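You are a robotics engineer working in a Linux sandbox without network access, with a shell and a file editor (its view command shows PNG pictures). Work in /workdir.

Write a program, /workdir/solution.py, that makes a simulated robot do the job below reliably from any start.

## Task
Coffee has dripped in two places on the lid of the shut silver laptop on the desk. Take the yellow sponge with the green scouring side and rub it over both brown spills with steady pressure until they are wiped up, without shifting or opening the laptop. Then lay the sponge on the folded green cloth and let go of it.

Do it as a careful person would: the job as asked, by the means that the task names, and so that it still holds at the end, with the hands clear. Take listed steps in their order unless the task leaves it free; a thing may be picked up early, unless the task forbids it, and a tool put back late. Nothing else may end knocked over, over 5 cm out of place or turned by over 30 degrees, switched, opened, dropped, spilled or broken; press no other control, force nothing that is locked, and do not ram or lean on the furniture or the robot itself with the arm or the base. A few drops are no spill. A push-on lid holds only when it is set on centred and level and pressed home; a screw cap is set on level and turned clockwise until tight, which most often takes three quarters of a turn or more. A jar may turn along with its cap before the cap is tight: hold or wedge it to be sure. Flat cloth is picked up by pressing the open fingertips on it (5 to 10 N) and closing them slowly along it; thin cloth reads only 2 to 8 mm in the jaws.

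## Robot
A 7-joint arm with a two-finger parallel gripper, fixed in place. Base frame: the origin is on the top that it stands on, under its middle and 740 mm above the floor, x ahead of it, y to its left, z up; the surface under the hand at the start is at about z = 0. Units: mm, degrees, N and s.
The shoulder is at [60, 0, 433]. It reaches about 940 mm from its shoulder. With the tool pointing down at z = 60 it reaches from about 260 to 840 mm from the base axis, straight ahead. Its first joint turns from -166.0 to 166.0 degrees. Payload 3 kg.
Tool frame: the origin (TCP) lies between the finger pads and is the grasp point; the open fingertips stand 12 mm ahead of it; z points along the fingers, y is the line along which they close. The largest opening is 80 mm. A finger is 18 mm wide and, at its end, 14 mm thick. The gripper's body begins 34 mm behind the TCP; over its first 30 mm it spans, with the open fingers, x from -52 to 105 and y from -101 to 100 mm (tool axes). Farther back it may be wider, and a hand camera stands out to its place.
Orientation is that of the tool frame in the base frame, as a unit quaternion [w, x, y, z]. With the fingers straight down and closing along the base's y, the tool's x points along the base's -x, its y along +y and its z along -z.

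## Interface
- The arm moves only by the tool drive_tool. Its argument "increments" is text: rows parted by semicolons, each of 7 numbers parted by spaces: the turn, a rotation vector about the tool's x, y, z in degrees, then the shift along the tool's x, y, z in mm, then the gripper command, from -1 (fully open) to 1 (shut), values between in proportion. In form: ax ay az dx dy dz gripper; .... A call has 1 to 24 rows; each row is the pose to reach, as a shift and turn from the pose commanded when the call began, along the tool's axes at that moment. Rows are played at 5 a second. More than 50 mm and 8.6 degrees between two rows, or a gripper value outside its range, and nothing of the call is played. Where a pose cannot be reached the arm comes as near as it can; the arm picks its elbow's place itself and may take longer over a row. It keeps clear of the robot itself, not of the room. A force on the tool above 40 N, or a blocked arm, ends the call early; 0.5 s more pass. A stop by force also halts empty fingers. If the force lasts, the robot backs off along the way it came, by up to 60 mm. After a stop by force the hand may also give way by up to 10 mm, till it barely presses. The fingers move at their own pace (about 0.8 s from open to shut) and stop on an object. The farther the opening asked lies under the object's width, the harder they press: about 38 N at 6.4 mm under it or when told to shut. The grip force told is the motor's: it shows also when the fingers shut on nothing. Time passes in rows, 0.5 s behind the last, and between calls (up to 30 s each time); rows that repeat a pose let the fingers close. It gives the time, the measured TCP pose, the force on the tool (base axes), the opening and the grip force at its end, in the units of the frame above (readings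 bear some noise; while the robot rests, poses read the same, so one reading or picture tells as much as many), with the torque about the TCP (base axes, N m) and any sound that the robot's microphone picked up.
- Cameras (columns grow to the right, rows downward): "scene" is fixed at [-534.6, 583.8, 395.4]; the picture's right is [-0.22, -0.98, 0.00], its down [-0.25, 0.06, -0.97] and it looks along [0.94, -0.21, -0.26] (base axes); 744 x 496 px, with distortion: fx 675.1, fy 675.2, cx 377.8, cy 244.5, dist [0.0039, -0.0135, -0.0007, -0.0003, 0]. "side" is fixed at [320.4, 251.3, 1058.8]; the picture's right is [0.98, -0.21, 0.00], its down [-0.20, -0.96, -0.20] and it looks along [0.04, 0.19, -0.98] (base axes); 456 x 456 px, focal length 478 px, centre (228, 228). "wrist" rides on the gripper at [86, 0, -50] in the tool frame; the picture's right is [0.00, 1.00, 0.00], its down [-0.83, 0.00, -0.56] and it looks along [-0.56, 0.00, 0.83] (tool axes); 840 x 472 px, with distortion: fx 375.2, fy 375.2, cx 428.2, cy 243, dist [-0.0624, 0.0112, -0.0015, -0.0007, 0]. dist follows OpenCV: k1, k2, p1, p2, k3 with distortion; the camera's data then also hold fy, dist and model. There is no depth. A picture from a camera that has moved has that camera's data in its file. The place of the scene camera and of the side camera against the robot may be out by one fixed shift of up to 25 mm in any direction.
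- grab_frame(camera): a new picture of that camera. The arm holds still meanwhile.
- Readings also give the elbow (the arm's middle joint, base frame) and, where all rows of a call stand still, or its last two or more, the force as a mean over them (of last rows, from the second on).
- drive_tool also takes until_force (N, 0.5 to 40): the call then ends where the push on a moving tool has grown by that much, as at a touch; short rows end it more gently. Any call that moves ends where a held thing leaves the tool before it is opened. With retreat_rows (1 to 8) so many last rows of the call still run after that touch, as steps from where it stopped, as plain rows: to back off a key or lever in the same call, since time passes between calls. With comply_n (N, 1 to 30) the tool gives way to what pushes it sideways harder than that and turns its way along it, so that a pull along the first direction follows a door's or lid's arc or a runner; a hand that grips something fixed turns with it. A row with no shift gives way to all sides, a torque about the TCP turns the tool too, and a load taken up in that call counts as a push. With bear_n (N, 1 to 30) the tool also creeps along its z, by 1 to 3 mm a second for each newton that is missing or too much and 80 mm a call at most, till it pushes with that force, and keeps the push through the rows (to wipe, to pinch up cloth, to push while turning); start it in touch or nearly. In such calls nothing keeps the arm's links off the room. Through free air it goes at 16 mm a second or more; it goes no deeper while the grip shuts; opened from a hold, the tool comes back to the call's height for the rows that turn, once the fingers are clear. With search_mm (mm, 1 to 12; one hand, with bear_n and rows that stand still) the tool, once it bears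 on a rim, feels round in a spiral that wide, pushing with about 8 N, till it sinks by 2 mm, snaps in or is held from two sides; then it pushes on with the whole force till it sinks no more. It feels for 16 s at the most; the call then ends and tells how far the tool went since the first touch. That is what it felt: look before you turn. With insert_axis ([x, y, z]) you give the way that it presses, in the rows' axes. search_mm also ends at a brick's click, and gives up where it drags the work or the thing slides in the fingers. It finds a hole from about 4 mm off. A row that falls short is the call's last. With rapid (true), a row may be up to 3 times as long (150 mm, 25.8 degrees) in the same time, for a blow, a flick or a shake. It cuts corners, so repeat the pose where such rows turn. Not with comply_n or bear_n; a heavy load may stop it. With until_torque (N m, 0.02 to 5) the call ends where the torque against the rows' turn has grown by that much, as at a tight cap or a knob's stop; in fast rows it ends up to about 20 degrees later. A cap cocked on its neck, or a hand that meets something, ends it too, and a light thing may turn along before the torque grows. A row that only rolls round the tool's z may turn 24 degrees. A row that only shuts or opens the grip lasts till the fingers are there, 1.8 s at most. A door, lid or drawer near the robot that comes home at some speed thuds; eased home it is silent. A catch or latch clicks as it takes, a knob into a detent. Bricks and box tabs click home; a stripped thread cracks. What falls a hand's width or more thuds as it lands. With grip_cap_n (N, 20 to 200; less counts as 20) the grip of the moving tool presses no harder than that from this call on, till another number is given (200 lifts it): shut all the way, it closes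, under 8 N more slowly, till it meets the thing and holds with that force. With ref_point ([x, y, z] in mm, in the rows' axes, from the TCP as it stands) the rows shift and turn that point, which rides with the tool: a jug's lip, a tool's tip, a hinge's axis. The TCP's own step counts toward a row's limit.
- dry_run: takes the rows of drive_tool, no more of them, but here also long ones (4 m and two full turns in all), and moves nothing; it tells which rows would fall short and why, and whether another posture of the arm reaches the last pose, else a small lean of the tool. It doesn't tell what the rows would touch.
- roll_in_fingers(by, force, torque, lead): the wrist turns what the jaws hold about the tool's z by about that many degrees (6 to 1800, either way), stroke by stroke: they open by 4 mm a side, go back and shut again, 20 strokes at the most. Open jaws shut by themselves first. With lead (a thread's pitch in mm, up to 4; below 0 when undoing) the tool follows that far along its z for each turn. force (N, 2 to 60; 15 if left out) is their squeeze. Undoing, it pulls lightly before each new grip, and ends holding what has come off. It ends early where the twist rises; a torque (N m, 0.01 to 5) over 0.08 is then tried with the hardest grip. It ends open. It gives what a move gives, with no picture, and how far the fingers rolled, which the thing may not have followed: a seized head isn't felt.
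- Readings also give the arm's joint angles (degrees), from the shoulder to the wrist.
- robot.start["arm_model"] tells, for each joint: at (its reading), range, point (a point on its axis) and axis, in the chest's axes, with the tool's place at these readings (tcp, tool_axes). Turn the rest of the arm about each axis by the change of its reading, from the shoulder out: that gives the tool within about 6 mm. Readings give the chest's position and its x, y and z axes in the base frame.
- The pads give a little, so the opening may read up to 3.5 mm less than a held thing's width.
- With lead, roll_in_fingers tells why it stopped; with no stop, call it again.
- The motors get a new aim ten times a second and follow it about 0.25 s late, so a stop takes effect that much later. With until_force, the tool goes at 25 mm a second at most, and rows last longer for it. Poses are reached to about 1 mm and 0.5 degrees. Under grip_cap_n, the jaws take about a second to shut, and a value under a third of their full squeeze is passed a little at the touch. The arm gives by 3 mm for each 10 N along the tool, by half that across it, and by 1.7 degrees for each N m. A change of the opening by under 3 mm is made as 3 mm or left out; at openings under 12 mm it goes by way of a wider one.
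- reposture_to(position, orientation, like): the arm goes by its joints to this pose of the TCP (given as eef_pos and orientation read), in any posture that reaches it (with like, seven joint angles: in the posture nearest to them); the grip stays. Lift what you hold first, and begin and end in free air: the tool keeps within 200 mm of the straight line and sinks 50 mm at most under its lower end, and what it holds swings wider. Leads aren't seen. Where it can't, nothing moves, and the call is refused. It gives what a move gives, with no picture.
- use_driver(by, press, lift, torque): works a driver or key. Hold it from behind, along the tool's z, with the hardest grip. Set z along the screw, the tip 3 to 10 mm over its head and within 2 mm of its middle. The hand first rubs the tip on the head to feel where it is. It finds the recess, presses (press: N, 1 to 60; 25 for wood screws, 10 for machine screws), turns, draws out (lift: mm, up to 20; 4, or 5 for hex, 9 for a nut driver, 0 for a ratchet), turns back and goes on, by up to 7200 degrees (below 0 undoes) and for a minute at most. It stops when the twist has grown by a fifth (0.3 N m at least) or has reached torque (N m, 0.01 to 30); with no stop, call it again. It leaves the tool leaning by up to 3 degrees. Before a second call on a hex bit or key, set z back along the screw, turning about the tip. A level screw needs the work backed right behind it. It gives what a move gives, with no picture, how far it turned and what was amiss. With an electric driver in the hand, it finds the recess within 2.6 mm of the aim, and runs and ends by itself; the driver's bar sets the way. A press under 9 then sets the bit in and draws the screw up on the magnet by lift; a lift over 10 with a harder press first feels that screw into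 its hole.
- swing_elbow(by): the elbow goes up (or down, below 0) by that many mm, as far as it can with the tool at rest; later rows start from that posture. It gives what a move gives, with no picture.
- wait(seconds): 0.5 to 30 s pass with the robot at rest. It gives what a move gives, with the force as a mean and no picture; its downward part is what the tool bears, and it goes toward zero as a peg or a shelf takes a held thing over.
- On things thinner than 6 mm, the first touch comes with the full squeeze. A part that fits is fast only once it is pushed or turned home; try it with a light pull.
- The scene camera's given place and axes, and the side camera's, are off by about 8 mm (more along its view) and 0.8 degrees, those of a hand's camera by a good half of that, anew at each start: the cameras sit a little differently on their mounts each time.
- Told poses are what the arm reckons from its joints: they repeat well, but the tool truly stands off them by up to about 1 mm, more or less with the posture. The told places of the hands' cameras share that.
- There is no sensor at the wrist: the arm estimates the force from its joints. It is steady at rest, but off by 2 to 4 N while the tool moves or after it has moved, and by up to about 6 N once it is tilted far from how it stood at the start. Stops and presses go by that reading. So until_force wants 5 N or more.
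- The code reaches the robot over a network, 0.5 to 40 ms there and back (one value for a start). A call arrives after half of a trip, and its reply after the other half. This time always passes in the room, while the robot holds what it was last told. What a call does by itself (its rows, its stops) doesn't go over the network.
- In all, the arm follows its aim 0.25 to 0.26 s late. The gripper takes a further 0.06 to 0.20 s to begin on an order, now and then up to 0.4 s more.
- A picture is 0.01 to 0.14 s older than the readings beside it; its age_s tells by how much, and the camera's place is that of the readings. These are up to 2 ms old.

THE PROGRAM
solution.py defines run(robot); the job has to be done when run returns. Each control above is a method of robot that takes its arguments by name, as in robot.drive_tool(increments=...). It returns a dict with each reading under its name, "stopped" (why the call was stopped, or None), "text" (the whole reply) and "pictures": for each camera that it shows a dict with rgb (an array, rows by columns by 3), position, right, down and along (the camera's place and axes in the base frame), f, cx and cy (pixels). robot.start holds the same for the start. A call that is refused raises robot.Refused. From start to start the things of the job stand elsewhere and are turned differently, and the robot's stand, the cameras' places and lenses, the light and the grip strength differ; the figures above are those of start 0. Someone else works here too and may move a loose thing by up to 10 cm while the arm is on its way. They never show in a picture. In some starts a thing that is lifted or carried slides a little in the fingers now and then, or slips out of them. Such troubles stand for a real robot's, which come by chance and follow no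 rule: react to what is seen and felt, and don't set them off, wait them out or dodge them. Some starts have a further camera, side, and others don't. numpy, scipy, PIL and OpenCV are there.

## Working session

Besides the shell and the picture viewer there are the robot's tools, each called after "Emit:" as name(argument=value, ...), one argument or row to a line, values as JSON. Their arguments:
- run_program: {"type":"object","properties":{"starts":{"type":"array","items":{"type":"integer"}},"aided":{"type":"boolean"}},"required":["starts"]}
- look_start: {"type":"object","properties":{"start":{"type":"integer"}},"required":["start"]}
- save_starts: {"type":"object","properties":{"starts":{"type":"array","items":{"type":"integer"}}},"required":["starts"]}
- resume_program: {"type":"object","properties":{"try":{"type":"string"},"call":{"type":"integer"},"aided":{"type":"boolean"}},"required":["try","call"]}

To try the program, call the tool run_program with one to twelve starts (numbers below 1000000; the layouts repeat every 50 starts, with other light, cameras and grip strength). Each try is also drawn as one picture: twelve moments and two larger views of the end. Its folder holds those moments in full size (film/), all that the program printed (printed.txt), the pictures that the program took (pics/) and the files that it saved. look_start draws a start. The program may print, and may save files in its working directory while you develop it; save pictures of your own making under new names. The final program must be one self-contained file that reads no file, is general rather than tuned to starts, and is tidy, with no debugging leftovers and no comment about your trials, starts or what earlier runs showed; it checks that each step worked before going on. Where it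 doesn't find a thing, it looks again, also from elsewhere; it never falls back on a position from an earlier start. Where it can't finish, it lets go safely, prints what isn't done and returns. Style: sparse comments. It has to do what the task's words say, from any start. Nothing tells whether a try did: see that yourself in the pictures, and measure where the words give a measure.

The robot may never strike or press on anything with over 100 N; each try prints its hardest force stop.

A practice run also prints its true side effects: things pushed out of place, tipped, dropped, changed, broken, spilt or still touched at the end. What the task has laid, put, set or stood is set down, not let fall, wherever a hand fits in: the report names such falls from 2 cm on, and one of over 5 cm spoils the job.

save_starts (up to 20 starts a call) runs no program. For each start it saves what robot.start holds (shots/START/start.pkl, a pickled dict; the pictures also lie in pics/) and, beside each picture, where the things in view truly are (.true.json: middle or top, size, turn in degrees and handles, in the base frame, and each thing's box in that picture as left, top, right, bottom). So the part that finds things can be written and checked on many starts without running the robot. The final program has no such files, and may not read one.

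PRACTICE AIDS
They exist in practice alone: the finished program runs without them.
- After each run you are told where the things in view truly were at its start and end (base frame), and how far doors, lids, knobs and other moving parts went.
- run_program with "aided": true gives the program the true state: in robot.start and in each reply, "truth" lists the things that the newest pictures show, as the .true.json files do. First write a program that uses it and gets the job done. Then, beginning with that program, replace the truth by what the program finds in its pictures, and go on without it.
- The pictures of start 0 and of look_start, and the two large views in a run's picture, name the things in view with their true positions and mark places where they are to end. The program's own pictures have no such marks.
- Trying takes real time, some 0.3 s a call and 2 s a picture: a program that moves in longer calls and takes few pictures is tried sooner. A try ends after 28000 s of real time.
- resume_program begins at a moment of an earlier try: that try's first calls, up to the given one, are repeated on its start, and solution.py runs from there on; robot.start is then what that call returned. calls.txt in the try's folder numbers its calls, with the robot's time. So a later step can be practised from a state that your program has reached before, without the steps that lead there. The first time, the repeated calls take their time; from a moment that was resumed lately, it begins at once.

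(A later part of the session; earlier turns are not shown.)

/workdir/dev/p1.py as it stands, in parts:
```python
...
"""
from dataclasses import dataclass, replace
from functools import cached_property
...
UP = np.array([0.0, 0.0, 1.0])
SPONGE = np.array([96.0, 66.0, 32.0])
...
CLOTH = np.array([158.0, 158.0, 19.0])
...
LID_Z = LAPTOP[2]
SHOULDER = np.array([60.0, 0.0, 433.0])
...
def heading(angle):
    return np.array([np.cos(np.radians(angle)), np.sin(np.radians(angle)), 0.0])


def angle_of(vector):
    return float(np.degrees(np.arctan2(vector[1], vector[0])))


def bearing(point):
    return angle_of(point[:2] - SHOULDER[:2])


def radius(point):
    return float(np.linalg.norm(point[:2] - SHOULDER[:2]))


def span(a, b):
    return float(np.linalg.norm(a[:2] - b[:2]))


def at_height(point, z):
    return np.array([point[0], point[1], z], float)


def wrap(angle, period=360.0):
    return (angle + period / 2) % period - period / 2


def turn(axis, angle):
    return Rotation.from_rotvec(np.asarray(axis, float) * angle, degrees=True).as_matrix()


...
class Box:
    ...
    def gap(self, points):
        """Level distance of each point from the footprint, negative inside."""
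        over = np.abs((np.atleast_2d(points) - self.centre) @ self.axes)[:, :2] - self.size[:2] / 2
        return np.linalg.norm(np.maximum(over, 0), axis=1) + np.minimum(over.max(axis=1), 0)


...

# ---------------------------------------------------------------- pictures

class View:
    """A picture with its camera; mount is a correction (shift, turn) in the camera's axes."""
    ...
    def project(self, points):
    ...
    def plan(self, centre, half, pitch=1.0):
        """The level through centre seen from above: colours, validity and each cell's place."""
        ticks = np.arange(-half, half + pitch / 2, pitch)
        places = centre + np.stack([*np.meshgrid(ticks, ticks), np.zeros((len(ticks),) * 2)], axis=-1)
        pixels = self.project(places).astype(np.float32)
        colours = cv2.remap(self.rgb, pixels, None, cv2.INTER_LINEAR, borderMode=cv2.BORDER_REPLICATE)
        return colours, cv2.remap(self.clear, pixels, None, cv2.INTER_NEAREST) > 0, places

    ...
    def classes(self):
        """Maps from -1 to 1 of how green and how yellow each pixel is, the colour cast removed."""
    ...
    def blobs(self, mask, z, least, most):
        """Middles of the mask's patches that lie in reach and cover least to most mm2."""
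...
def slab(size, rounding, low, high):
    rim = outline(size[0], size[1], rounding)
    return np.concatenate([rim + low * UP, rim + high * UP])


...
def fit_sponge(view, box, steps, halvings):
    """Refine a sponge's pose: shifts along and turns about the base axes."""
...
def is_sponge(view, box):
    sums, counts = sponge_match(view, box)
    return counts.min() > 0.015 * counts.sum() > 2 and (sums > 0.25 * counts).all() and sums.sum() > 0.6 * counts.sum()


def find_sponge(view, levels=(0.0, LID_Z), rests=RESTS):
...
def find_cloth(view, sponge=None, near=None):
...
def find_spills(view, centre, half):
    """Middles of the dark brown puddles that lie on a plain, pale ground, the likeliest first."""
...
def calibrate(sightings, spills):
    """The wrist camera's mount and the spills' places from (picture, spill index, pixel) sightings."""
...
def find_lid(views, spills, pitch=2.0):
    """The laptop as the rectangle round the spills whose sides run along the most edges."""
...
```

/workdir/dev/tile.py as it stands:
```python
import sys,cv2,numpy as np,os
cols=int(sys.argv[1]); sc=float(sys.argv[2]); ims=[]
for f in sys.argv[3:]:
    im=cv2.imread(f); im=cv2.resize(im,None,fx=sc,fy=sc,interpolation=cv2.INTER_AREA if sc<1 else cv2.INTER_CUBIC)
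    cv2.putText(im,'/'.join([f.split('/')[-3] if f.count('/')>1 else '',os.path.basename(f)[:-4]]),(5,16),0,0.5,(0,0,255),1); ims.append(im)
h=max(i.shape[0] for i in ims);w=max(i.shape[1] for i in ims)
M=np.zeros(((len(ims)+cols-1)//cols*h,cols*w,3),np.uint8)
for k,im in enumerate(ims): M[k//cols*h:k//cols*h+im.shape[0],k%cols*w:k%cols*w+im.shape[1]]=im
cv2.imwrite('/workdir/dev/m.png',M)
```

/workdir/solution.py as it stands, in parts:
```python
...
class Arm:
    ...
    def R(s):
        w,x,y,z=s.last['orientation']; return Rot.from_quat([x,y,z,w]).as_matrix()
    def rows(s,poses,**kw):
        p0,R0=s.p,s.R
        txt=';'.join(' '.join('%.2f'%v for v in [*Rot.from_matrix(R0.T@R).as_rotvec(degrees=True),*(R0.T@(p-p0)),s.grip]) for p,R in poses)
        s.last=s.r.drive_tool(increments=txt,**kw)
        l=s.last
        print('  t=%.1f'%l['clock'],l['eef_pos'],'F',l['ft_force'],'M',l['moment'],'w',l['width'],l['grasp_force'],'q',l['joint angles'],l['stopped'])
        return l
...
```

```bash
cd /workdir/dev; cat > p1b.py <<'EOF'


def find_residue(view, lid):
    """Places of what is left on the lid: drops, and film that is tanner than its surroundings."""
    colours, valid, places = view.plan(at_height(lid.centre, LID_Z), 210)
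    valid &= lid.gap(places.reshape(-1, 3)).reshape(valid.shape) < -10
    logs = np.log(cv2.GaussianBlur(colours.astype(np.float32), (0, 0), 0.7) + 8)
    tan = logs[..., 0] - logs[..., 2]
    nearest = ndimage.distance_transform_edt(~valid, return_distances=False, return_indices=True)
    levels = np.clip(128 + 200 * tan[tuple(nearest)], 0, 255).astype(np.uint8)
    excess = tan - (cv2.medianBlur(levels, 101) - 128.0) / 200
    film = ndimage.binary_opening(valid & (cv2.GaussianBlur(excess, (0, 0), 1.5) > 0.06), iterations=3)
    return places[film | ndimage.binary_opening(valid & (excess > 0.3), np.ones((2, 2)))]
EOF
cat > p2.py <<'EOF'


# ---------------------------------------------------------------- arm

OPEN = 80.0
FINGERTIP = 12.0
GUARD = 12.0


class Unfinished(Exception):
    """A step can't be done."""


class Slipped(Exception):
    """The sponge is no longer held as it should be."""


def polar(angle, distance, z):
    return at_height(SHOULDER + distance * heading(angle), z)


def hand_axes(point, roll, lean=0.0):
    """Tool axes at point: fingers down, leaning outward; at roll 0 the camera is on the robot's side."""
    x = heading(bearing(point) + 180 + roll)
    return turn(heading(bearing(point) - 90), lean) @ np.column_stack([x, np.cross(x, UP), -UP])


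def lean_to_reach(point):
    return float(np.interp(radius(point), [765, 800, 825], [0, 10, 20]))


def plain_posture(point, roll, lean):
    """Joint angles that keep the whole arm in one upright plane."""
    upper, fore = 326.6, 392.8
    sin, cos = np.sin(np.radians(lean)), np.cos(np.radians(lean))
    out = radius(point) - 207 * sin - 88 * cos
    rise = point[2] - SHOULDER[2] + 207 * cos - 88 * sin
    bend = np.arccos(np.clip((out ** 2 + rise ** 2 - upper ** 2 - fore ** 2) / (2 * upper * fore), -1, 1))
    pitch = np.arctan2(out, rise) - np.arctan2(fore * np.sin(bend), upper + fore * np.cos(bend))
    shoulder, elbow = np.degrees(pitch) - 14.63, np.degrees(bend) + 26.76
    return [float(q) for q in (bearing(point), shoulder, 0, elbow, 0, 180 - shoulder - elbow - lean, -roll)]


class Arm:
    def __init__(self, robot):
        self.robot, self.state = robot, robot.start
        self.opening, self.holding = OPEN, False

    @property
    def position(self):
        return np.array(self.state["eef_pos"], float)

    @property
    def axes(self):
        return Rotation.from_quat(np.roll(self.state["orientation"], -1)).as_matrix()

    @property
    def attitude(self):
        """The tool's roll and lean as hand_axes takes them."""
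        angle, axes = bearing(self.position), self.axes
        lean = np.degrees(np.arctan2(axes[:, 2] @ heading(angle), -axes[2, 2]))
        x = turn(heading(angle - 90), -lean) @ axes[:, 0]
        return wrap(angle_of(x) - angle - 225) + 45, lean

    @property
    def gripping(self):
        return self.state["grasp_force"] > 1.5

    def rows(self, poses):
        here, axes, grip = self.position, self.axes, 1 - 2 * self.opening / OPEN
        rows = [(*Rotation.from_matrix(axes.T @ aim).as_rotvec(degrees=True), *(point - here) @ axes, grip)
                for point, aim in poses]
        return ";".join(" ".join(f"{value:.3f}" for value in row) for row in rows)

    def accept(self, state):
        self.state = state
        if self.holding and not self.gripping:
            self.holding = False
            raise Slipped
        return not state["stopped"]

    def reaches(self, poses):
        return "would fall short" not in self.robot.dry_run(increments=self.rows(poses))

    def drive(self, poses, **options):
        """Play the poses; False if something stopped them."""
        return all(self.accept(self.robot.drive_tool(increments=self.rows(poses[k:k + 24]), **options))
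                   for k in range(0, len(poses), 24))

    def shift(self, offset, step=30.0, **options):
        count = int(np.ceil(np.linalg.norm(offset) / step))
        return self.drive([(self.position + offset * share, self.axes)
                           for share in [*np.linspace(0, 1, count + 1)[1:], 1]], **options)

    def rise(self, z):
        return self.position[2] > z - 2 or self.shift((z - self.position[2]) * UP)

    def travel(self, point, roll, lean=0.0, **options):
        """Swing round the base to a pose."""
        start = np.array([bearing(self.position), radius(self.position), self.position[2], *self.attitude])
        change = np.array([bearing(point), radius(point), point[2], roll, lean]) - start
        length = np.linalg.norm([np.radians(change[0]) * max(start[1], radius(point)), *change[1:3]])
        count = int(max(length / 30, (abs(change[0] + change[3]) + abs(change[4])) / 7)) + 1
        stations = [start + change * share for share in [*np.linspace(0, 1, count + 1)[1:], 1]]
        return self.drive([(polar(*s[:3]), hand_axes(polar(*s[:3]), *s[3:])) for s in stations], **options)

    def go(self, point, roll, lean=0.0, **options):
        """Travel through free air, and untwist the arm if there is room for it."""
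        if not self.travel(point, roll, lean, **options):
            raise Unfinished(f"the arm was stopped: {self.state['stopped']}")
        joints = self.state["joint angles"]
        if max(abs(joints[2]), abs(joints[4])) > 25 and point[2] >= 120 and radius(point) < 560:
            orientation = np.roll(Rotation.from_matrix(hand_axes(point, roll, lean)).as_quat(), 1)
            with suppress(self.robot.Refused):
                self.accept(self.robot.reposture_to(position=point.tolist(), orientation=orientation.tolist(),
                                                    like=plain_posture(point, roll, lean)))

    def set_opening(self, opening):
        self.holding, self.opening = False, opening
        self.drive([(self.position, self.axes)] * 3)

    def obstructions(self):
        """Point sets round the fingers and the held sponge."""
        half = self.state["width"] / 2
        parts = [np.array([[x, side * (half + y), z] for x in (-14, 16)
                           for y, z in ((-7, 16), (22, 16), (-7, -40), (45, -40))]) for side in (-1, 1)]
        if self.holding:
            parts.append(slab([112, 78], 0, -10, 34))
        return [self.position + part @ self.axes.T for part in parts]
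EOF
cat > p3.py <<'EOF'


# ---------------------------------------------------------------- job

SQUEEZED = 46.0
GRASP_DEPTH = 6.0
PRESS = 7.0
CARRY_Z = 88.0
FINGERS = np.array([[x, y, 0] for x in (-10, 0, 10) for y in (-54, -38, 38, 54)], float)


class Job:
    def __init__(self, robot):
        self.robot, self.arm = robot, Arm(robot)
        self.mount = np.zeros(6)
        self.sponge = self.cloth = self.lid = None
        self.spills, self.passes = [], [0, 0]
        self.wiped = self.laid = False
        self.reach = SPONGE[2] - GRASP_DEPTH
        views = [View(picture) for picture in robot.start["pictures"].values()]
        greens = [place for view in views for place in view.blobs(view.classes["green"] > 0, 20, 600, 40000)]
        self.facing = np.median([bearing(place) for place in greens or [self.arm.position]]) - 8

    def look(self):
        picture = self.robot.grab_frame(camera="wrist")["pictures"]["wrist"]
        return View(picture, self.mount, self.arm.obstructions())

    def overviews(self):
        """Pictures from high above the desk, each from another place."""
        for swing, distance in ((0, 330), (20, 450), (-20, 330), (0, 500), (45, 330)):
            if radius(self.arm.position) > 560:
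                self.arm.rise(CARRY_Z)
                self.arm.go(polar(bearing(self.arm.position), 500, 160), self.arm.attitude[0])
            self.arm.rise(CARRY_Z + 30)
            self.arm.go(polar(self.facing + swing, distance, 320), 0)
            yield self.look()

    # ------------------------------------------------------------ finding things

    def survey(self):
        for overview in self.overviews():
            spills = find_spills(overview, self.arm.position * 1.25, 380)[:2]
            if len(spills) == 2 and self.measure(overview, spills):
                overview = View(overview.picture, self.mount, overview.hidden)
                self.sponge = find_sponge(overview)
                self.cloth = find_cloth(overview, self.sponge)
                return
        raise Unfinished("the laptop with its two spills was not found")

    def measure(self, overview, spills):
        """Sight the spills from three more sides, which fixes them, the lid and the camera's mount."""
        middle = np.mean(spills, axis=0)
        views = [overview]
        for roll, z, offset in ((-25, 170, 20), (40, 240, 50), (95, 170, 20)):
            point = at_height(middle + offset * hand_axes(middle, roll)[:, 0], z)
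            self.arm.go(polar(bearing(point), max(radius(point), 330), z), roll)
            views.append(self.look())
        sightings = [(view.picture, k, view.project(seen)) for view in views
                     for seen in find_spills(view, middle, 200)
                     for k, spill in enumerate(spills) if span(seen, spill) < 30]
        if min(sum(index == k for _, index, _ in sightings) for k in (0, 1)) < 3:
            return False
        mount, spills, misfit = calibrate(sightings, spills)
        lid = find_lid([View(view.picture, mount, view.hidden) for view in views], spills)
        if misfit > 4 or lid is None or lid.score < 0.22:
            return False
        self.mount, self.spills, self.lid = mount, spills, lid
        return True

    def spot_sponge(self, view):
        self.sponge = find_sponge(view, (0.0, CLOTH[2], LID_Z))
        if self.sponge is not None:
            self.cloth = find_cloth(view, self.sponge, self.cloth) or self.cloth
        return self.sponge is not None

    def search_sponge(self):
        if not any(self.spot_sponge(view) for view in self.overviews()):
            raise Unfinished("the sponge was not found")

    # ------------------------------------------------------------ picking up

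    def rolls_along(self, point, yaw):
        """The rolls that put the tool's x along yaw, the handiest first."""
        roll = wrap(yaw - bearing(point), 180)
        rolls = [r for r in (roll, roll - 180, roll + 180) if -110 < r < 200]
        return sorted(rolls, key=lambda r: abs(r - (-25 if radius(point) > 560 else 35)))

    def hover(self, point, roll, lean=0.0):
        """Come over a place and feel the way down to it; False if something is in the way."""
        arm = self.arm
        if span(arm.position, point) > 30 or abs(arm.attitude[0] - roll) > 20:
            z = 240 if radius(point) > 560 else max(point[2], 160)
            arm.rise(z if radius(arm.position) > 330 else 120)
            arm.go(polar(bearing(point), np.clip(radius(point), 330, 740), z), roll)
        return arm.travel(point, roll, lean, until_force=GUARD)

    def pick_up(self):
        arm = self.arm
        for _ in range(12):
            if self.sponge is None:
                self.search_sponge()
            arm.set_opening(OPEN)
            expected = self.sponge.centre
            roll = self.rolls_along(expected, self.sponge.yaw)[0]
            self.hover(polar(bearing(expected), np.clip(radius(expected), 320, 740), 160), roll)
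            if not self.spot_sponge(self.look()) or span(self.sponge.centre, expected) > 40:
                continue
            if self.grasp():
                return
        raise Unfinished("the sponge could not be picked up")

    def grasp(self):
        arm, sponge = self.arm, self.sponge
        point = sponge.centre + (SPONGE[2] / 2 - GRASP_DEPTH) * UP
        rolls = [roll for roll in self.rolls_along(point, sponge.yaw)
                 if arm.reaches([(point - 8 * heading(bearing(point)), hand_axes(point, roll))])]
        if not rolls:
            return self.drag(heading(bearing(point)) * (30 if radius(point) < 500 else -50))
        fingers = point + FINGERS @ hand_axes(point, rolls[0]).T
        for thing in (self.lid, self.cloth):
            if thing is not None and thing.gap(point)[0] > 0 and (gaps := thing.gap(fingers)).min() < 3:
                away = point - fingers[gaps.argmin()]
                return self.drag(heading(angle_of(away)) * (15 - gaps.min()))
        if not self.hover(point + 50 * UP, rolls[0]):
            return self.drag(-50 * heading(bearing(point)))
        view = self.look()
        close = fit_sponge(view, sponge, [3, 3, 0, 0, 0, 3], 3)
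        if not is_sponge(view, close) or span(close.centre, sponge.centre) > 6:
            return False
        point = at_height(close.centre, point[2])
        roll = rolls[0] + wrap(close.yaw - sponge.yaw)
        if arm.travel(point + 30 * UP, roll) and arm.travel(point, roll, until_force=7):
            arm.set_opening(SQUEEZED)
            arm.holding = arm.gripping
        self.sponge, self.reach = None, SPONGE[2] - GRASP_DEPTH
        if not arm.holding:
            arm.set_opening(OPEN)
        arm.rise(CARRY_Z)
        return arm.holding

    def drag(self, offset):
        """Slide the sponge to where the fingers have room, with their tips on its top."""
        arm, sponge = self.arm, self.sponge
        point = sponge.centre - 12 * heading(angle_of(offset)) + (SPONGE[2] / 2 + FINGERTIP) * UP
        lean = lean_to_reach(point)
        arm.set_opening(20)
        for roll in self.rolls_along(point, angle_of(offset)):
            if arm.reaches([(point, hand_axes(point, roll, lean))]) and self.hover(point + 10 * UP, roll, lean):
                arm.shift(-15 * UP, step=2, until_force=6)
                arm.shift(offset, step=5)
                self.sponge = replace(sponge, centre=sponge.centre + offset)
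                break
        arm.rise(CARRY_Z + 30)
        return False

    # ------------------------------------------------------------ wiping

    def view_of(self, spot, z):
        """A picture past the held sponge at a place on the lid."""
        point = polar(bearing(spot), max(radius(spot) + 80 - z / 4, 330), z)
        self.arm.go(point, 0)
        return self.look()

    def rub(self, spot):
        """Bear on the lid with the sponge and rub in loops round a place."""
        arm = self.arm
        angles = np.radians(np.arange(45, 3 * 360, 45))
        loops = np.stack([16 * np.sin(angles), 24 * np.cos(angles), 0 * angles], axis=1)
        for outward in (0, 10, 20, 30):
            centre = polar(bearing(spot), radius(spot) + outward, LID_Z + self.reach)
            axes = hand_axes(centre, 0)
            if arm.reaches([(centre + loop @ axes.T + 10 * axes[:, 0] - 8 * UP, axes) for loop in loops[:8]]):
                break
        arm.go(at_height(centre, CARRY_Z), 0)
        arm.shift((centre[2] + 6 - CARRY_Z) * UP, step=8, until_force=5)
        arm.drive([(arm.position, axes)] * 7, bear_n=PRESS)
        centre[2] = arm.position[2]
        done = arm.drive([(centre + loop @ axes.T, axes) for loop in [*loops, np.zeros(3)]], bear_n=PRESS)
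        arm.rise(CARRY_Z)
        return done

    def wipe(self):
        for k in sorted((0, 1), key=lambda k: span(self.spills[k], self.arm.position)):
            if self.passes[k] == 0:
                view = self.view_of(self.spills[k], 125)
            while self.passes[k] < 3:
                self.passes[k] += self.rub(self.spills[k])
                left = find_residue(self.view_of(self.spills[k], 220), self.lid)
                print("left", k, len(left))
        self.wiped = True

    # ------------------------------------------------------------ laying down

    def lay_down(self):
        arm = self.arm
        if self.cloth is None:
            self.cloth = next(filter(None, map(find_cloth, self.overviews())), None)
        if self.cloth is None:
            raise Unfinished("the cloth was not found")
        roll = -90 if bearing(self.cloth.centre) > bearing(self.lid.centre) else 90
        arm.go(polar(bearing(self.cloth.centre), 480, 125), roll)
        near = polar(bearing(self.cloth.centre), radius(self.cloth.centre) - 125, 125)
        arm.go(near, roll, until_force=GUARD)
        self.cloth = find_cloth(self.look(), near=self.cloth) or self.cloth
        lean = lean_to_reach(self.cloth.centre)
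        sin, cos = np.sin(np.radians(lean)), np.cos(np.radians(lean))
        z = CLOTH[2] + max(self.reach * cos + SPONGE[1] / 2 * sin - 4, FINGERTIP * cos + 54 * sin + 3)
        point = polar(bearing(self.cloth.centre), min(radius(self.cloth.centre) - 25 * sin, 825), z)
        arm.go(point + 35 * UP, roll, lean, until_force=GUARD)
        self.look()
        arm.shift(-35 * UP, step=2.5, until_force=5)
        arm.set_opening(OPEN - 2)
        arm.shift(-60 * arm.axes[:, 2], step=15)
        arm.go(polar(bearing(point), radius(point) - 110, 170), roll)
        view = self.look()
        self.spot_sponge(view)
        arm.go(polar(bearing(point), 520, 240), roll)
        arm.go(polar(bearing(point), 520, 240), 0)
        self.look()
        self.laid = True


def run(robot):
    job = Job(robot)
    try:
        job.survey()
        for _ in range(8):
            with suppress(Slipped):
                if not job.arm.holding:
                    job.pick_up()
                if not job.wiped:
                    job.wipe()
                job.lay_down()
            if job.laid:
                return
    except (Unfinished, robot.Refused) as trouble:
        print("Not done:", trouble)
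EOF
cat > dbg.py <<'EOF'


import json as _json, sys as _sys, pickle as _pickle
np.set_printoptions(precision=1, suppress=True, linewidth=220)
_log = open("log.txt", "w")
def L(*a):
    print(*a, file=_log); _log.flush()
def _b(b):
    return None if b is None else "%s yaw %.1f up %.2f" % (b.centre, b.yaw, b.axes[2, 2])
_accept = Arm.accept
def _acc(self, s):
    f = _sys._getframe(1); names = []
    while f and f.f_code.co_name != "run":
        if not f.f_code.co_name.startswith(("<", "_", "drive")): names.append(f.f_code.co_name)
        f = f.f_back
    L("  t=%.1f" % s["clock"], "/".join(names[::-1]), s["eef_pos"], "F", s["ft_force"], "w", s["width"], s["grasp_force"], "q", np.round(s["joint angles"]).astype(int), s["stopped"] or "", s.get("sound", "") or "")
    if s["stopped"] or "heard" in s["text"] or "sound" in s["text"]: L("    TEXT", s["text"][:500].replace("\n", " | "))
    return _accept(self, s)
Arm.accept = _acc
_look = Job.look
_n = [0]
def _lk(self):
    v = _look(self); _n[0] += 1
    L("LOOK", _n[0], _sys._getframe(1).f_code.co_name, "sponge", _b(self.sponge), "cloth", _b(self.cloth))
    _pickle.dump(dict(who=_sys._getframe(1).f_code.co_name, mount=self.mount, hidden=v.hidden, p=self.arm.position, R=self.arm.axes, holding=self.arm.holding, spills=self.spills, passes=list(self.passes),
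                      **{k: (None if getattr(self, k) is None else (getattr(self, k).centre, getattr(self, k).size, getattr(self, k).axes)) for k in ("sponge", "cloth", "lid")}), open("look%02d.pkl" % _n[0], "wb"))
    return v
Job.look = _lk
def _trace(cls, name):
    fn = getattr(cls, name)
    def _w(self, *a, **k):
        L(">>", name, *[x for x in a if isinstance(x, (np.ndarray, int, float))])
        try:
            r = fn(self, *a, **k)
        except Exception as e:
            L("<<", name, "RAISED", type(e).__name__, e); raise
        L("<<", name, r if isinstance(r, (bool, np.bool_, float)) else "", "sponge", _b(self.sponge), "cloth", _b(self.cloth))
        return r
    setattr(cls, name, _w)
for _name in ("survey", "spot_sponge", "grasp", "drag", "rub", "lay_down"):
    _trace(Job, _name)
EOF
cat > build.py <<'EOF'
import sys
s=''.join(open('/workdir/dev/'+f).read() for f in ['p1.py','p1b.py','p2.py','p3.py']+(['dbg.py'] if 'dbg' in sys.argv else [])+[a for a in sys.argv[1:] if a.endswith('.py')])
open('/workdir/solution.py','w').write(s); compile(s,'s','exec'); print(len(s.splitlines()),'lines')
EOF
sed -i 's/^from dataclasses import dataclass, replace/from contextlib import suppress\nfrom dataclasses import dataclass, replace/' p1.py; python3 build.py dbg
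```

```text
790 lines
```

Emit:
run_program(
  starts=[0],
)

```text
start 0: the program ran to its end; ended at 155 s after 87 calls; force stops 0; side effects: none; picture: runs/008_start0/film.png
truly, at the start (base frame, mm): sponge middle [259.0, 411.0, 16.0]; folded cleaning cloth middle [561.0, 692.0, 10.0], turned -172.0 degrees; laptop lid middle [347.0, 233.0, 24.0], turned to -0.0 degrees (shut 0.0, open 125.0); laptop middle [348.0, 232.0, 8.0], turned -135.0 degrees; computer mouse middle [162.0, 67.0, 17.0], turned -53.0 degrees
truly, at the end (base frame, mm): sponge middle [546.0, 670.0, 37.0]; folded cleaning cloth middle [561.0, 691.0, 10.0], turned -172.0 degrees; laptop lid middle [347.0, 233.0, 24.0], turned to -0.0 degrees (shut 0.0, open 125.0); laptop middle [348.0, 232.0, 8.0], turned -135.0 degrees; document envelope middle [718.0, 444.0, 222.0], turned -134.0 degrees; agenda middle [720.0, 435.0, 207.0], turned -134.0 degrees; magazine middle [726.0, 438.0, 215.0], turned -134.0 degrees; report middle [725.0, 438.0, 197.0], turned -133.0 degrees; document envelope middle [718.0, 448.0, 155.0], turned -136.0 degrees; stuffed envelope middle [729.0, 439.0, 227.0], turned -138.0 degrees; stuffed envelope middle [727.0, 454.0, 161.0], turned -132.0 degrees; time book middle [725.0, 439.0, 135.0], turned -133.0 degrees; report middle [734.0, 446.0, 145.0], turned -133.0 degrees; magazine middle [720.0, 433.0, 97.0], turned -133.0 degrees; stuffed envelope middle [724.0, 447.0, 103.0], turned -136.0 degrees; diary middle [721.0, 445.0, 88.0], turned -135.0 degrees
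truly, parts that move: laptop lid turns from 0 (shut) to 125 (open) degrees: -0 at the start, -0 to -0 on the way, -0 at the end; desk window left crank turns from 0 (shut) to 1440 (open) degrees: 0 at the start, 0 to 0 on the way, 0 at the end
left 1 1253
left 1 39
left 1 4
left 0 808
left 0 204
left 0 190
```

View /workdir/runs/008_start0/film.png

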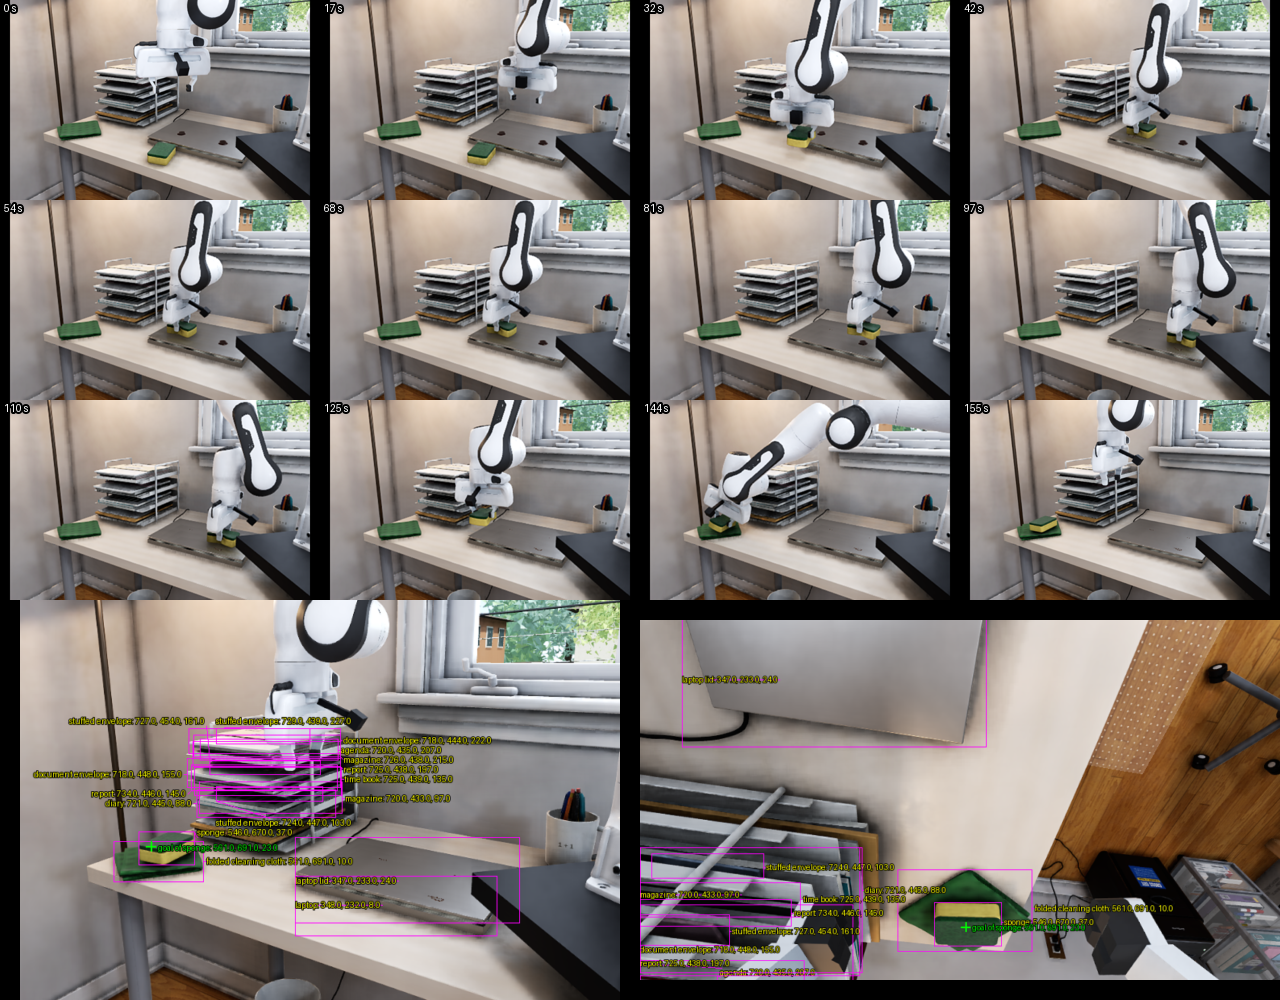

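```bash
cd /workdir; ls runs/008_start0 runs/008_start0/pics | head -80 | tr '\n' ' '; cut -c1-230 runs/008_start0/log.txt; python3 dev/tile.py 4 0.55 $(ls runs/008_start0/pics/*wrist.png | tail -16)
```

```text
runs/008_start0: calls.txt film film.png log.txt look01.pkl look02.pkl look03.pkl look04.pkl look05.pkl look06.pkl look07.pkl look08.pkl look09.pkl look10.pkl look11.pkl look12.pkl look13.pkl look14.pkl look15.pkl look16.pkl look17.pkl look18.pkl pics printed.txt solution.py  runs/008_start0/pics: 000_scene.json 000_scene.png 000_side.json 000_side.png 000_wrist.json 000_wrist.png 002_wrist.json 002_wrist.png 004_wrist.json 004_wrist.png 007_wrist.json 007_wrist.png 009_wrist.json 009_wrist.png 014_wrist.json 014_wrist.png 019_wrist.json 019_wrist.png 028_wrist.json 028_wrist.png 038_wrist.json 038_wrist.png 048_wrist.json 048_wrist.png 058_wrist.json 058_wrist.png 060_wrist.json 060_wrist.png 070_wrist.json 070_wrist.png 080_wrist.json 080_wrist.png 091_wrist.json 091_wrist.png 096_wrist.json 096_wrist.png 098_wrist.json 098_wrist.png 104_wrist.json 104_wrist.png 108_wrist.json 108_wrist.png >> survey
  t=2.4 survey/overviews/go/travel [263.1, 259.7, 319.7] F [0.5, -0.7, 0.4] w 80.0 0.1 q [ 64 -30 -14 166 -10  44   7]  
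LOOK 1 overviews sponge None cloth None
  t=4.8 survey/measure/go/travel [301.8, 244.1, 170.3] F [-1.1, -1.1, 0.6] w 80.0 0.1 q [ 62   5 -16 165   5  10  21]  
LOOK 2 measure sponge None cloth None
  t=7.3 survey/measure/go/travel [318.7, 204.8, 239.9] F [-1.8, -0.4, 0.8] w 80.0 0.1 q [ 57 -15 -22 169 -12  26 -32]  
LOOK 3 measure sponge None cloth None
  t=9.8 survey/measure/go/travel [334.8, 239.4, 169.8] F [-1.6, -1.1, 0.1] w 80.0 0.1 q [  68    8  -23  161   14   12 -105]  
LOOK 4 measure sponge None cloth None
<< survey  sponge [260.1 413.   16. ] yaw -33.0 up 1.00 cloth [562.8 692.4   9.5] yaw 7.5 up 1.00
  t=17.5 pick_up/set_opening [334.7, 239.4, 169.7] F [-1.7, -1.0, 0.1] w 80.0 0.1 q [  68    8  -23  161   14   12 -105]  
  t=19.6 pick_up/hover/go/travel [259.9, 412.8, 160.3] F [-0.2, -0.9, 1.1] w 80.0 0.0 q [ 80  19 -14 144  14  18 -93]  
  t=20.5 pick_up/hover/travel [260.1, 413.7, 160.4] F [-0.3, -1.0, 0.9] w 80.0 0.1 q [ 80  19 -14 144  14  18 -93]  
LOOK 5 pick_up sponge [260.1 413.   16. ] yaw -33.0 up 1.00 cloth [562.8 692.4   9.5] yaw 7.5 up 1.00
>> spot_sponge
<< spot_sponge True sponge [259.5 411.3  16. ] yaw -33.0 up 1.00 cloth [562.8 692.4   9.5] yaw 7.5 up 1.00
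>> grasp
  t=25.8 pick_up/grasp/hover/travel [259.6, 410.7, 75.8] F [-0.3, -1.7, 0.9] w 80.0 0.0 q [ 72  33  -4 140  19   8 -97]  
LOOK 6 grasp sponge [259.5 411.3  16. ] yaw -33.0 up 1.00 cloth [562.8 692.4   9.5] yaw 7.5 up 1.00
  t=26.8 pick_up/grasp/travel [259.7, 411.9, 56.0] F [-0.4, -1.5, 2.0] w 80.0 0.0 q [ 71  37  -3 138  19   5 -97]  
  t=28.7 pick_up/grasp/travel [259.7, 412.2, 26.2] F [-1.5, -1.8, 1.1] w 80.0 0.0 q [ 70  42  -2 135  21   3 -99]  
  t=30.2 pick_up/grasp/set_opening [259.7, 412.1, 26.5] F [-1.0, -1.8, 3.0] w 47.2 5.3 q [ 70  42  -2 135  21   3 -99]  
  t=31.5 pick_up/grasp/rise/shift [259.2, 411.8, 87.5] F [0.1, -1.2, 0.8] w 47.2 4.7 q [ 74  31  -6 140  19   9 -97]  
<< grasp True sponge None cloth [562.8 692.4   9.5] yaw 7.5 up 1.00
  t=35.2 wipe/view_of/go/travel [417.2, 345.4, 125.4] F [-2.0, -0.1, 1.1] w 47.2 4.2 q [ 81  33 -31 133  43  24 -31]  
  t=37.1 wipe/view_of/go [417.5, 344.9, 125.2] F [-1.3, -1.5, 1.0] w 47.2 4.3 q [ 44  27   0 136  -1  17   1]  
LOOK 7 view_of sponge None cloth [562.8 692.4   9.5] yaw 7.5 up 1.00
>> rub [382.3 311.5  29. ]
  t=38.4 wipe/rub/go/travel [382.4, 311.9, 87.9] F [-0.2, -2.0, 2.2] w 47.2 4.8 q [ 43  30   1 142  -1   8   0]  
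  t=40.3 wipe/rub/shift [381.9, 312.3, 60.3] F [-1.1, -1.3, 2.0] w 47.2 4.3 q [ 43  35   0 140  -1   5   1]  
  t=42.2 wipe/rub [382.3, 312.1, 53.7] F [-0.2, -1.5, 3.4] w 47.5 4.7 q [ 44  36   0 140  -1   4   1]  
  t=47.5 wipe/rub [382.0, 312.7, 48.9] F [-0.3, 0.3, 6.1] w 47.5 5.2 q [ 43  37   1 140  -2   3   2]  
  t=48.6 wipe/rub/rise/shift [382.1, 311.2, 85.6] F [-0.7, -1.5, 1.9] w 47.2 4.9 q [ 42  30   1 142  -2   7   2]  
<< rub True sponge None cloth [562.8 692.4   9.5] yaw 7.5 up 1.00
  t=50.3 wipe/view_of/go/travel [399.8, 329.3, 221.1] F [0.7, -0.8, 1.2] w 47.2 5.0 q [ 42  10   2 143  -1  27   1]  
LOOK 8 view_of sponge None cloth [562.8 692.4   9.5] yaw 7.5 up 1.00
>> rub [382.3 311.5  29. ]
  t=52.1 wipe/rub/go/travel [382.2, 311.7, 87.1] F [0.3, -1.7, 2.1] w 47.2 4.6 q [ 43  30   0 143  -4   7   3]  
  t=53.9 wipe/rub/shift [382.1, 311.2, 59.6] F [-0.2, -0.3, 1.7] w 47.2 4.6 q [ 43  35   1 141  -4   4   3]  
  t=55.8 wipe/rub [382.1, 311.1, 53.4] F [-0.4, -0.3, 3.9] w 47.5 5.5 q [ 43  36   0 140  -4   4   3]  
  t=61.2 wipe/rub [382.2, 313.0, 49.2] F [0.2, 1.4, 6.4] w 47.5 5.6 q [ 42  37   1 140  -5   3   4]  
  t=62.3 wipe/rub/rise/shift [381.8, 312.1, 85.7] F [-1.0, 0.5, 1.3] w 47.2 4.8 q [ 42  30   1 142  -5   7   4]  
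<< rub True sponge None cloth [562.8 692.4   9.5] yaw 7.5 up 1.00
  t=64.0 wipe/view_of/go/travel [400.8, 328.4, 220.3] F [0.3, -1.0, 1.5] w 47.2 4.6 q [ 38  10   5 143  -2  27   1]  
LOOK 9 view_of sponge None cloth [562.8 692.4   9.5] yaw 7.5 up 1.00
>> rub [382.3 311.5  29. ]
  t=65.8 wipe/rub/go/travel [381.9, 311.3, 87.6] F [0.1, -1.4, 1.8] w 47.2 4.8 q [ 41  30   2 143  -6   8   5]  
  t=67.6 wipe/rub/shift [381.9, 311.4, 60.5] F [-0.8, -2.2, 0.3] w 47.2 4.9 q [ 42  35   1 141  -7   4   5]  
  t=69.5 wipe/rub [382.3, 311.5, 52.0] F [-0.3, -1.1, 4.2] w 47.5 5.3 q [ 42  37   1 140  -7   4   5]  
  t=74.9 wipe/rub [382.7, 312.6, 49.1] F [-1.5, 1.8, 6.6] w 47.5 5.3 q [ 42  37   1 140  -8   3   6]  
  t=76.0 wipe/rub/rise/shift [381.8, 310.9, 85.8] F [-0.2, -0.9, 1.0] w 47.2 4.4 q [ 40  30   2 142  -8   7   5]  
<< rub True sponge None cloth [562.8 692.4   9.5] yaw 7.5 up 1.00
  t=77.7 wipe/view_of/go/travel [400.1, 329.4, 220.7] F [-0.1, -2.5, 2.1] w 47.2 4.9 q [ 36  10   8 143  -3  27   2]  
LOOK 10 view_of sponge None cloth [562.8 692.4   9.5] yaw 7.5 up 1.00
  t=79.7 wipe/view_of/go/travel [304.3, 231.2, 124.9] F [-0.9, -0.8, 2.2] w 47.2 4.7 q [ 41  16   0 164 -11   1   8]  
LOOK 11 view_of sponge None cloth [562.8 692.4   9.5] yaw 7.5 up 1.00
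>> rub [269.2 197.8  29. ]
  t=81.0 wipe/rub/go/travel [269.7, 198.1, 88.0] F [-1.3, -3.1, 1.8] w 47.2 4.3 q [ 46  24  -6 168 -11 -13   8]  
  t=82.8 wipe/rub/shift [269.8, 197.9, 59.5] F [-0.2, -1.5, 2.2] w 47.2 4.6 q [ 47  32  -6 165 -10 -18   8]  
  t=84.8 wipe/rub [269.9, 198.0, 54.9] F [-1.3, -1.5, 3.1] w 47.2 4.9 q [ 47  33  -5 165 -10 -18   8]  
  t=90.1 wipe/rub [269.5, 199.2, 49.8] F [-0.8, -0.6, 6.2] w 47.5 5.5 q [ 47  35  -5 164  -9 -19   7]  
  t=91.2 wipe/rub/rise/shift [269.2, 197.6, 85.6] F [-0.1, -1.3, 0.6] w 47.2 4.3 q [ 46  25  -5 168  -9 -13   7]  
<< rub True sponge None cloth [562.8 692.4   9.5] yaw 7.5 up 1.00
  t=92.9 wipe/view_of/go/travel [300.0, 227.1, 220.5] F [-1.1, -0.8, 1.8] w 47.2 5.1 q [ 31 -10  14 168   7  21  -5]  
LOOK 12 view_of sponge None cloth [562.8 692.4   9.5] yaw 7.5 up 1.00
>> rub [269.2 197.8  29. ]
  t=94.7 wipe/rub/go/travel [270.3, 198.0, 87.4] F [-0.1, -0.5, 1.6] w 47.2 4.6 q [ 50  25 -11 168 -20 -13  16]  
  t=96.5 wipe/rub/shift [269.8, 197.9, 59.6] F [-0.5, -1.1, 0.5] w 47.2 4.3 q [ 50  32 -11 165 -19 -18  16]  
  t=98.5 wipe/rub [269.8, 198.6, 52.5] F [0.2, -1.5, 4.5] w 47.5 5.4 q [ 51  34 -11 164 -19 -19  16]  
  t=103.8 wipe/rub [269.6, 198.5, 48.9] F [0.7, 0.8, 6.9] w 47.5 5.0 q [ 49  35  -9 164 -18 -20  15]  
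  t=104.9 wipe/rub/rise/shift [268.8, 196.9, 85.7] F [-0.4, -0.9, 1.8] w 47.2 4.5 q [ 48  25  -9 168 -19 -13  15]  
<< rub True sponge None cloth [562.8 692.4   9.5] yaw 7.5 up 1.00
  t=106.6 wipe/view_of/go/travel [299.4, 227.4, 220.8] F [0.7, -1.6, 1.9] w 47.2 4.7 q [ 24 -10  22 169  11  21  -8]  
LOOK 13 view_of sponge None cloth [562.8 692.4   9.5] yaw 7.5 up 1.00
>> rub [269.2 197.8  29. ]
  t=108.4 wipe/rub/go/travel [269.7, 197.7, 87.5] F [-0.1, -2.2, 2.1] w 47.2 4.6 q [ 53  26 -17 167 -34 -13  27]  
  t=110.2 wipe/rub/shift [270.2, 197.3, 60.1] F [-0.2, -0.8, 2.2] w 47.2 4.7 q [ 55  33 -18 164 -32 -18  27]  
  t=112.2 wipe/rub [270.1, 196.9, 54.9] F [-0.4, -1.0, 3.3] w 47.2 5.3 q [ 55  35 -17 163 -31 -20  27]  
  t=117.5 wipe/rub [269.2, 199.5, 49.7] F [-1.4, 0.8, 5.9] w 47.5 5.0 q [ 56  36 -16 163 -27 -20  24]  
  t=118.6 wipe/rub/rise/shift [268.9, 197.9, 85.7] F [-0.2, -1.2, 2.3] w 47.2 4.6 q [ 54  26 -16 167 -29 -14  24]  
<< rub True sponge None cloth [562.8 692.4   9.5] yaw 7.5 up 1.00
  t=120.3 wipe/view_of/go/travel [299.9, 226.3, 220.5] F [-0.5, -1.8, 1.1] w 47.2 4.4 q [ 16 -10  32 168  16  21 -11]  
  t=121.9 wipe/view_of/go [299.9, 226.4, 220.1] F [-0.2, -1.9, 2.0] w 47.2 4.6 q [ 43  -9   0 169   1  20  -1]  
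LOOK 14 view_of sponge None cloth [562.8 692.4   9.5] yaw 7.5 up 1.00
>> lay_down
  t=125.1 lay_down/go/travel [342.5, 388.3, 124.6] F [-0.1, -0.9, 2.6] w 47.2 4.8 q [ 58  26  -3 139   5  15  86]  
  t=135.9 lay_down/go/travel [490.0, 590.9, 124.7] F [-0.6, -1.1, 1.0] w 47.2 4.1 q [57 56 -4 78  4 46 88]  
LOOK 15 lay_down sponge None cloth [562.8 692.4   9.5] yaw 7.5 up 1.00
  t=140.8 lay_down/go/travel [543.4, 667.9, 86.9] F [-0.2, -0.7, 0.6] w 47.2 4.4 q [56 74 -3 56  5 30 88]  
LOOK 16 lay_down sponge None cloth [562.8 695.4   9.5] yaw 7.5 up 1.00
  t=144.4 lay_down/shift [543.8, 668.5, 52.5] F [-0.6, -1.4, 3.9] w 47.2 4.0 q [56 81 -3 49  5 30 88]  
  t=145.7 lay_down/set_opening [543.6, 668.0, 51.5] F [0.0, -1.4, 1.8] w 78.1 0.0 q [56 81 -3 49  5 30 88]  
  t=147.2 lay_down/shift [531.3, 651.8, 107.8] F [0.3, -1.6, 0.8] w 78.1 0.0 q [56 66 -3 69  5 25 87]  
  t=148.7 lay_down/go/travel [478.6, 579.3, 169.8] F [-0.6, -1.6, 2.3] w 78.1 0.2 q [58 48 -4 85  4 46 88]  
LOOK 17 lay_down sponge None cloth [562.8 695.4   9.5] yaw 7.5 up 1.00
>> spot_sponge
<< spot_sponge True sponge [531.4 685.2  35. ] yaw 141.0 up 1.00 cloth [562.8 695.4   9.5] yaw 7.5 up 1.00
  t=152.0 lay_down/go/travel [365.5, 421.6, 240.6] F [-0.5, -1.4, 0.2] w 78.1 0.0 q [ 59  13  -5 133   3  33  88]  
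  t=155.3 lay_down/go/travel [364.5, 421.4, 240.3] F [-0.8, -1.6, 2.2] w 78.1 0.0 q [ 47  13   7 134  -4  34   2]  
LOOK 18 lay_down sponge [531.4 685.2  35. ] yaw 141.0 up 1.00 cloth [562.8 695.4   9.5] yaw 7.5 up 1.00
<< lay_down  sponge [531.4 685.2  35. ] yaw 141.0 up 1.00 cloth [562.8 695.4   9.5] yaw 7.5 up 1.00
```

View /workdir/dev/m.png

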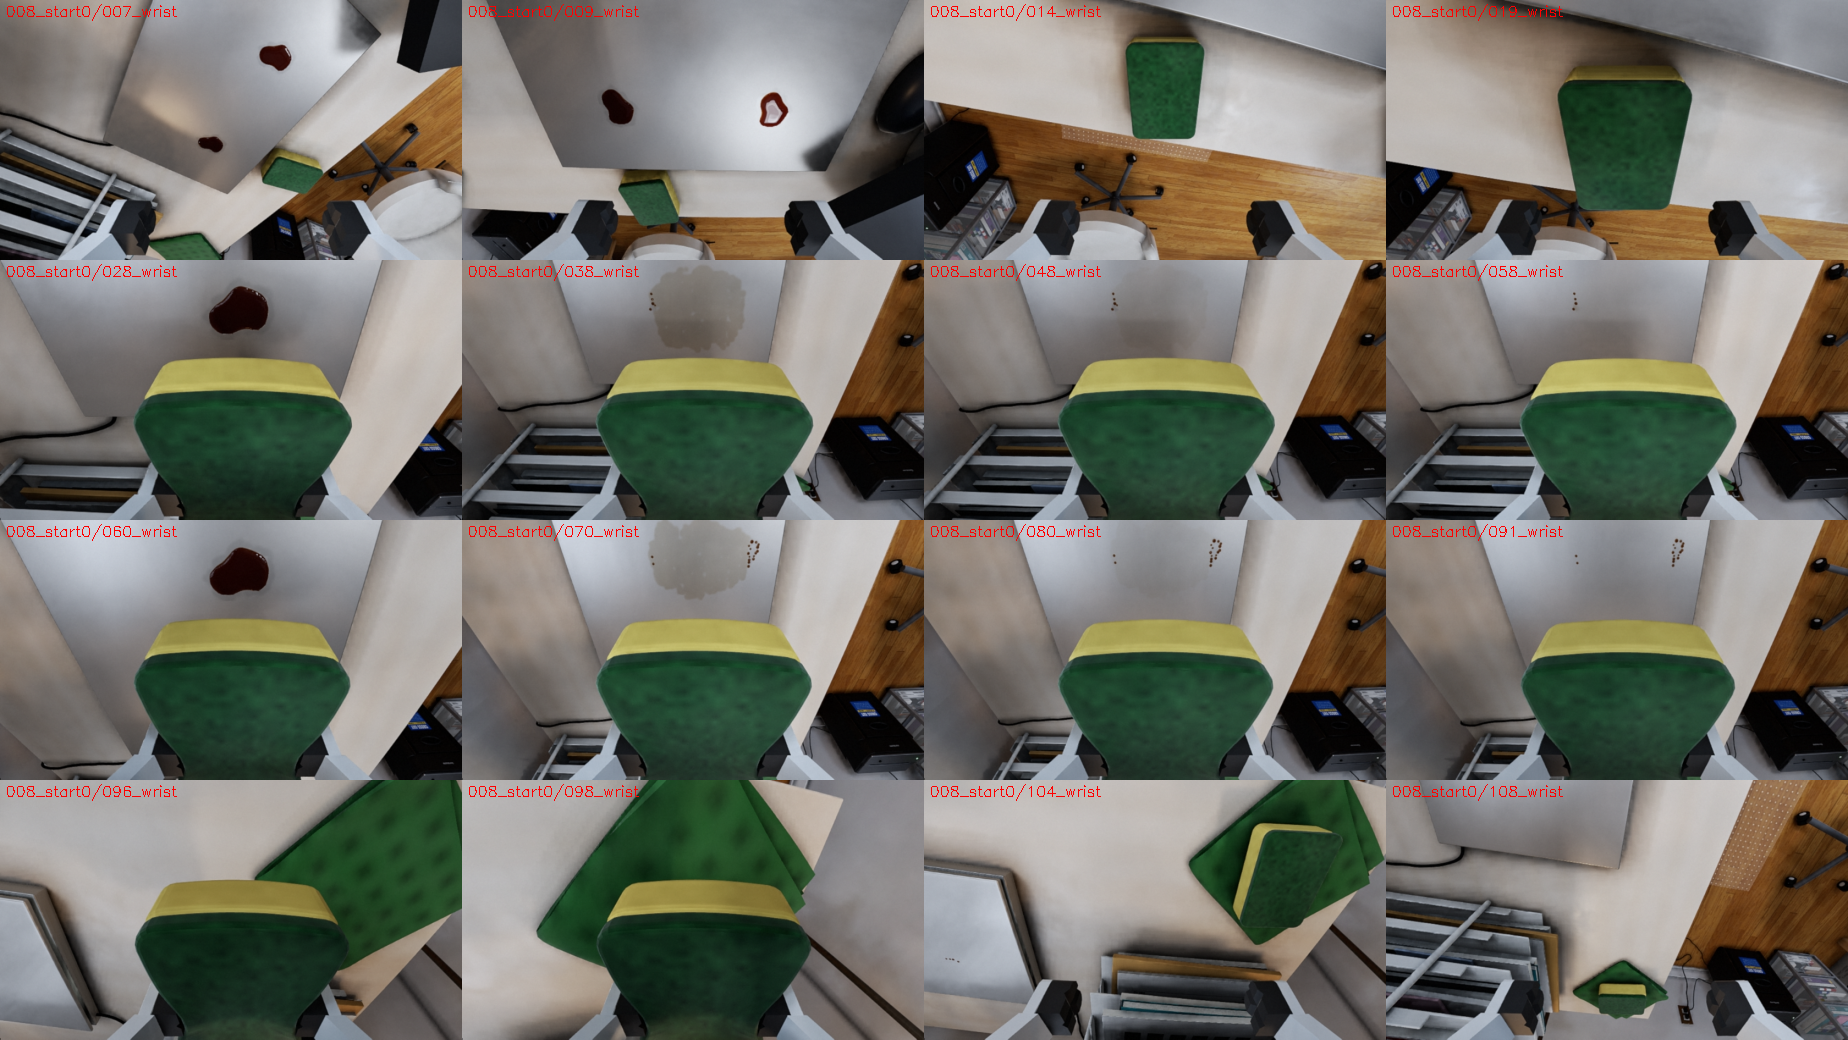

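```bash
cd /workdir/dev; python3 - <<'EOF'
s=open('p3.py').read()
a=s.index('    def rub(self'); b=s.index('    # ------------------------------------------------------------ laying down')
s=s[:a]+'''    def rub(self, spot, first, last):
        """Bear on the lid with the sponge and rub round a place in loops that grow from first to last."""
        arm = self.arm
        angles = np.radians(np.arange(24) * 45)
        loops = np.linspace(first, last, 24)[:, None] * np.stack([0.7 * np.sin(angles), np.cos(angles), 0 * angles], axis=1)
        for outward in (0, 10, 20, 30):
            centre = polar(bearing(spot), radius(spot) + outward, LID_Z + self.reach - 3)
            axes = hand_axes(centre, 0)
            if arm.reaches([(centre + loop @ axes.T + 10 * axes[:, 0] - 5 * UP, axes) for loop in loops[-8:]]):
                break
        L("outward", outward)
        arm.go(at_height(centre, CARRY_Z), 0)
        if arm.shift((centre[2] + 12 - CARRY_Z) * UP, step=8, until_force=6):
            arm.shift(-12 * UP, step=3, until_force=6)
        arm.drive([(arm.position, axes)] * 4, bear_n=PRESS)
        centre[2] = arm.position[2]
        done = arm.drive([(centre + loop @ axes.T, axes) for loop in loops], bear_n=PRESS)
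        arm.rise(CARRY_Z)
        return done

    def wipe(self):
        for k in sorted((0, 1), key=lambda k: span(self.spills[k], self.arm.position)):
            if self.passes[k] == 0:
                view = self.view_of(self.spills[k], 125)
            while self.passes[k] < 3:
                self.passes[k] += self.rub(self.spills[k], *((4, 16), (16, 26), (26, 36))[self.passes[k]])
                left = find_residue(self.view_of(self.spills[k], 220), self.lid)
                print(len(left), end=" ")
        self.wiped = True

'''+s[b:]
open('p3.py','w').write(s)
EOF
python3 build.py dbg
```

```text
792 lines
```

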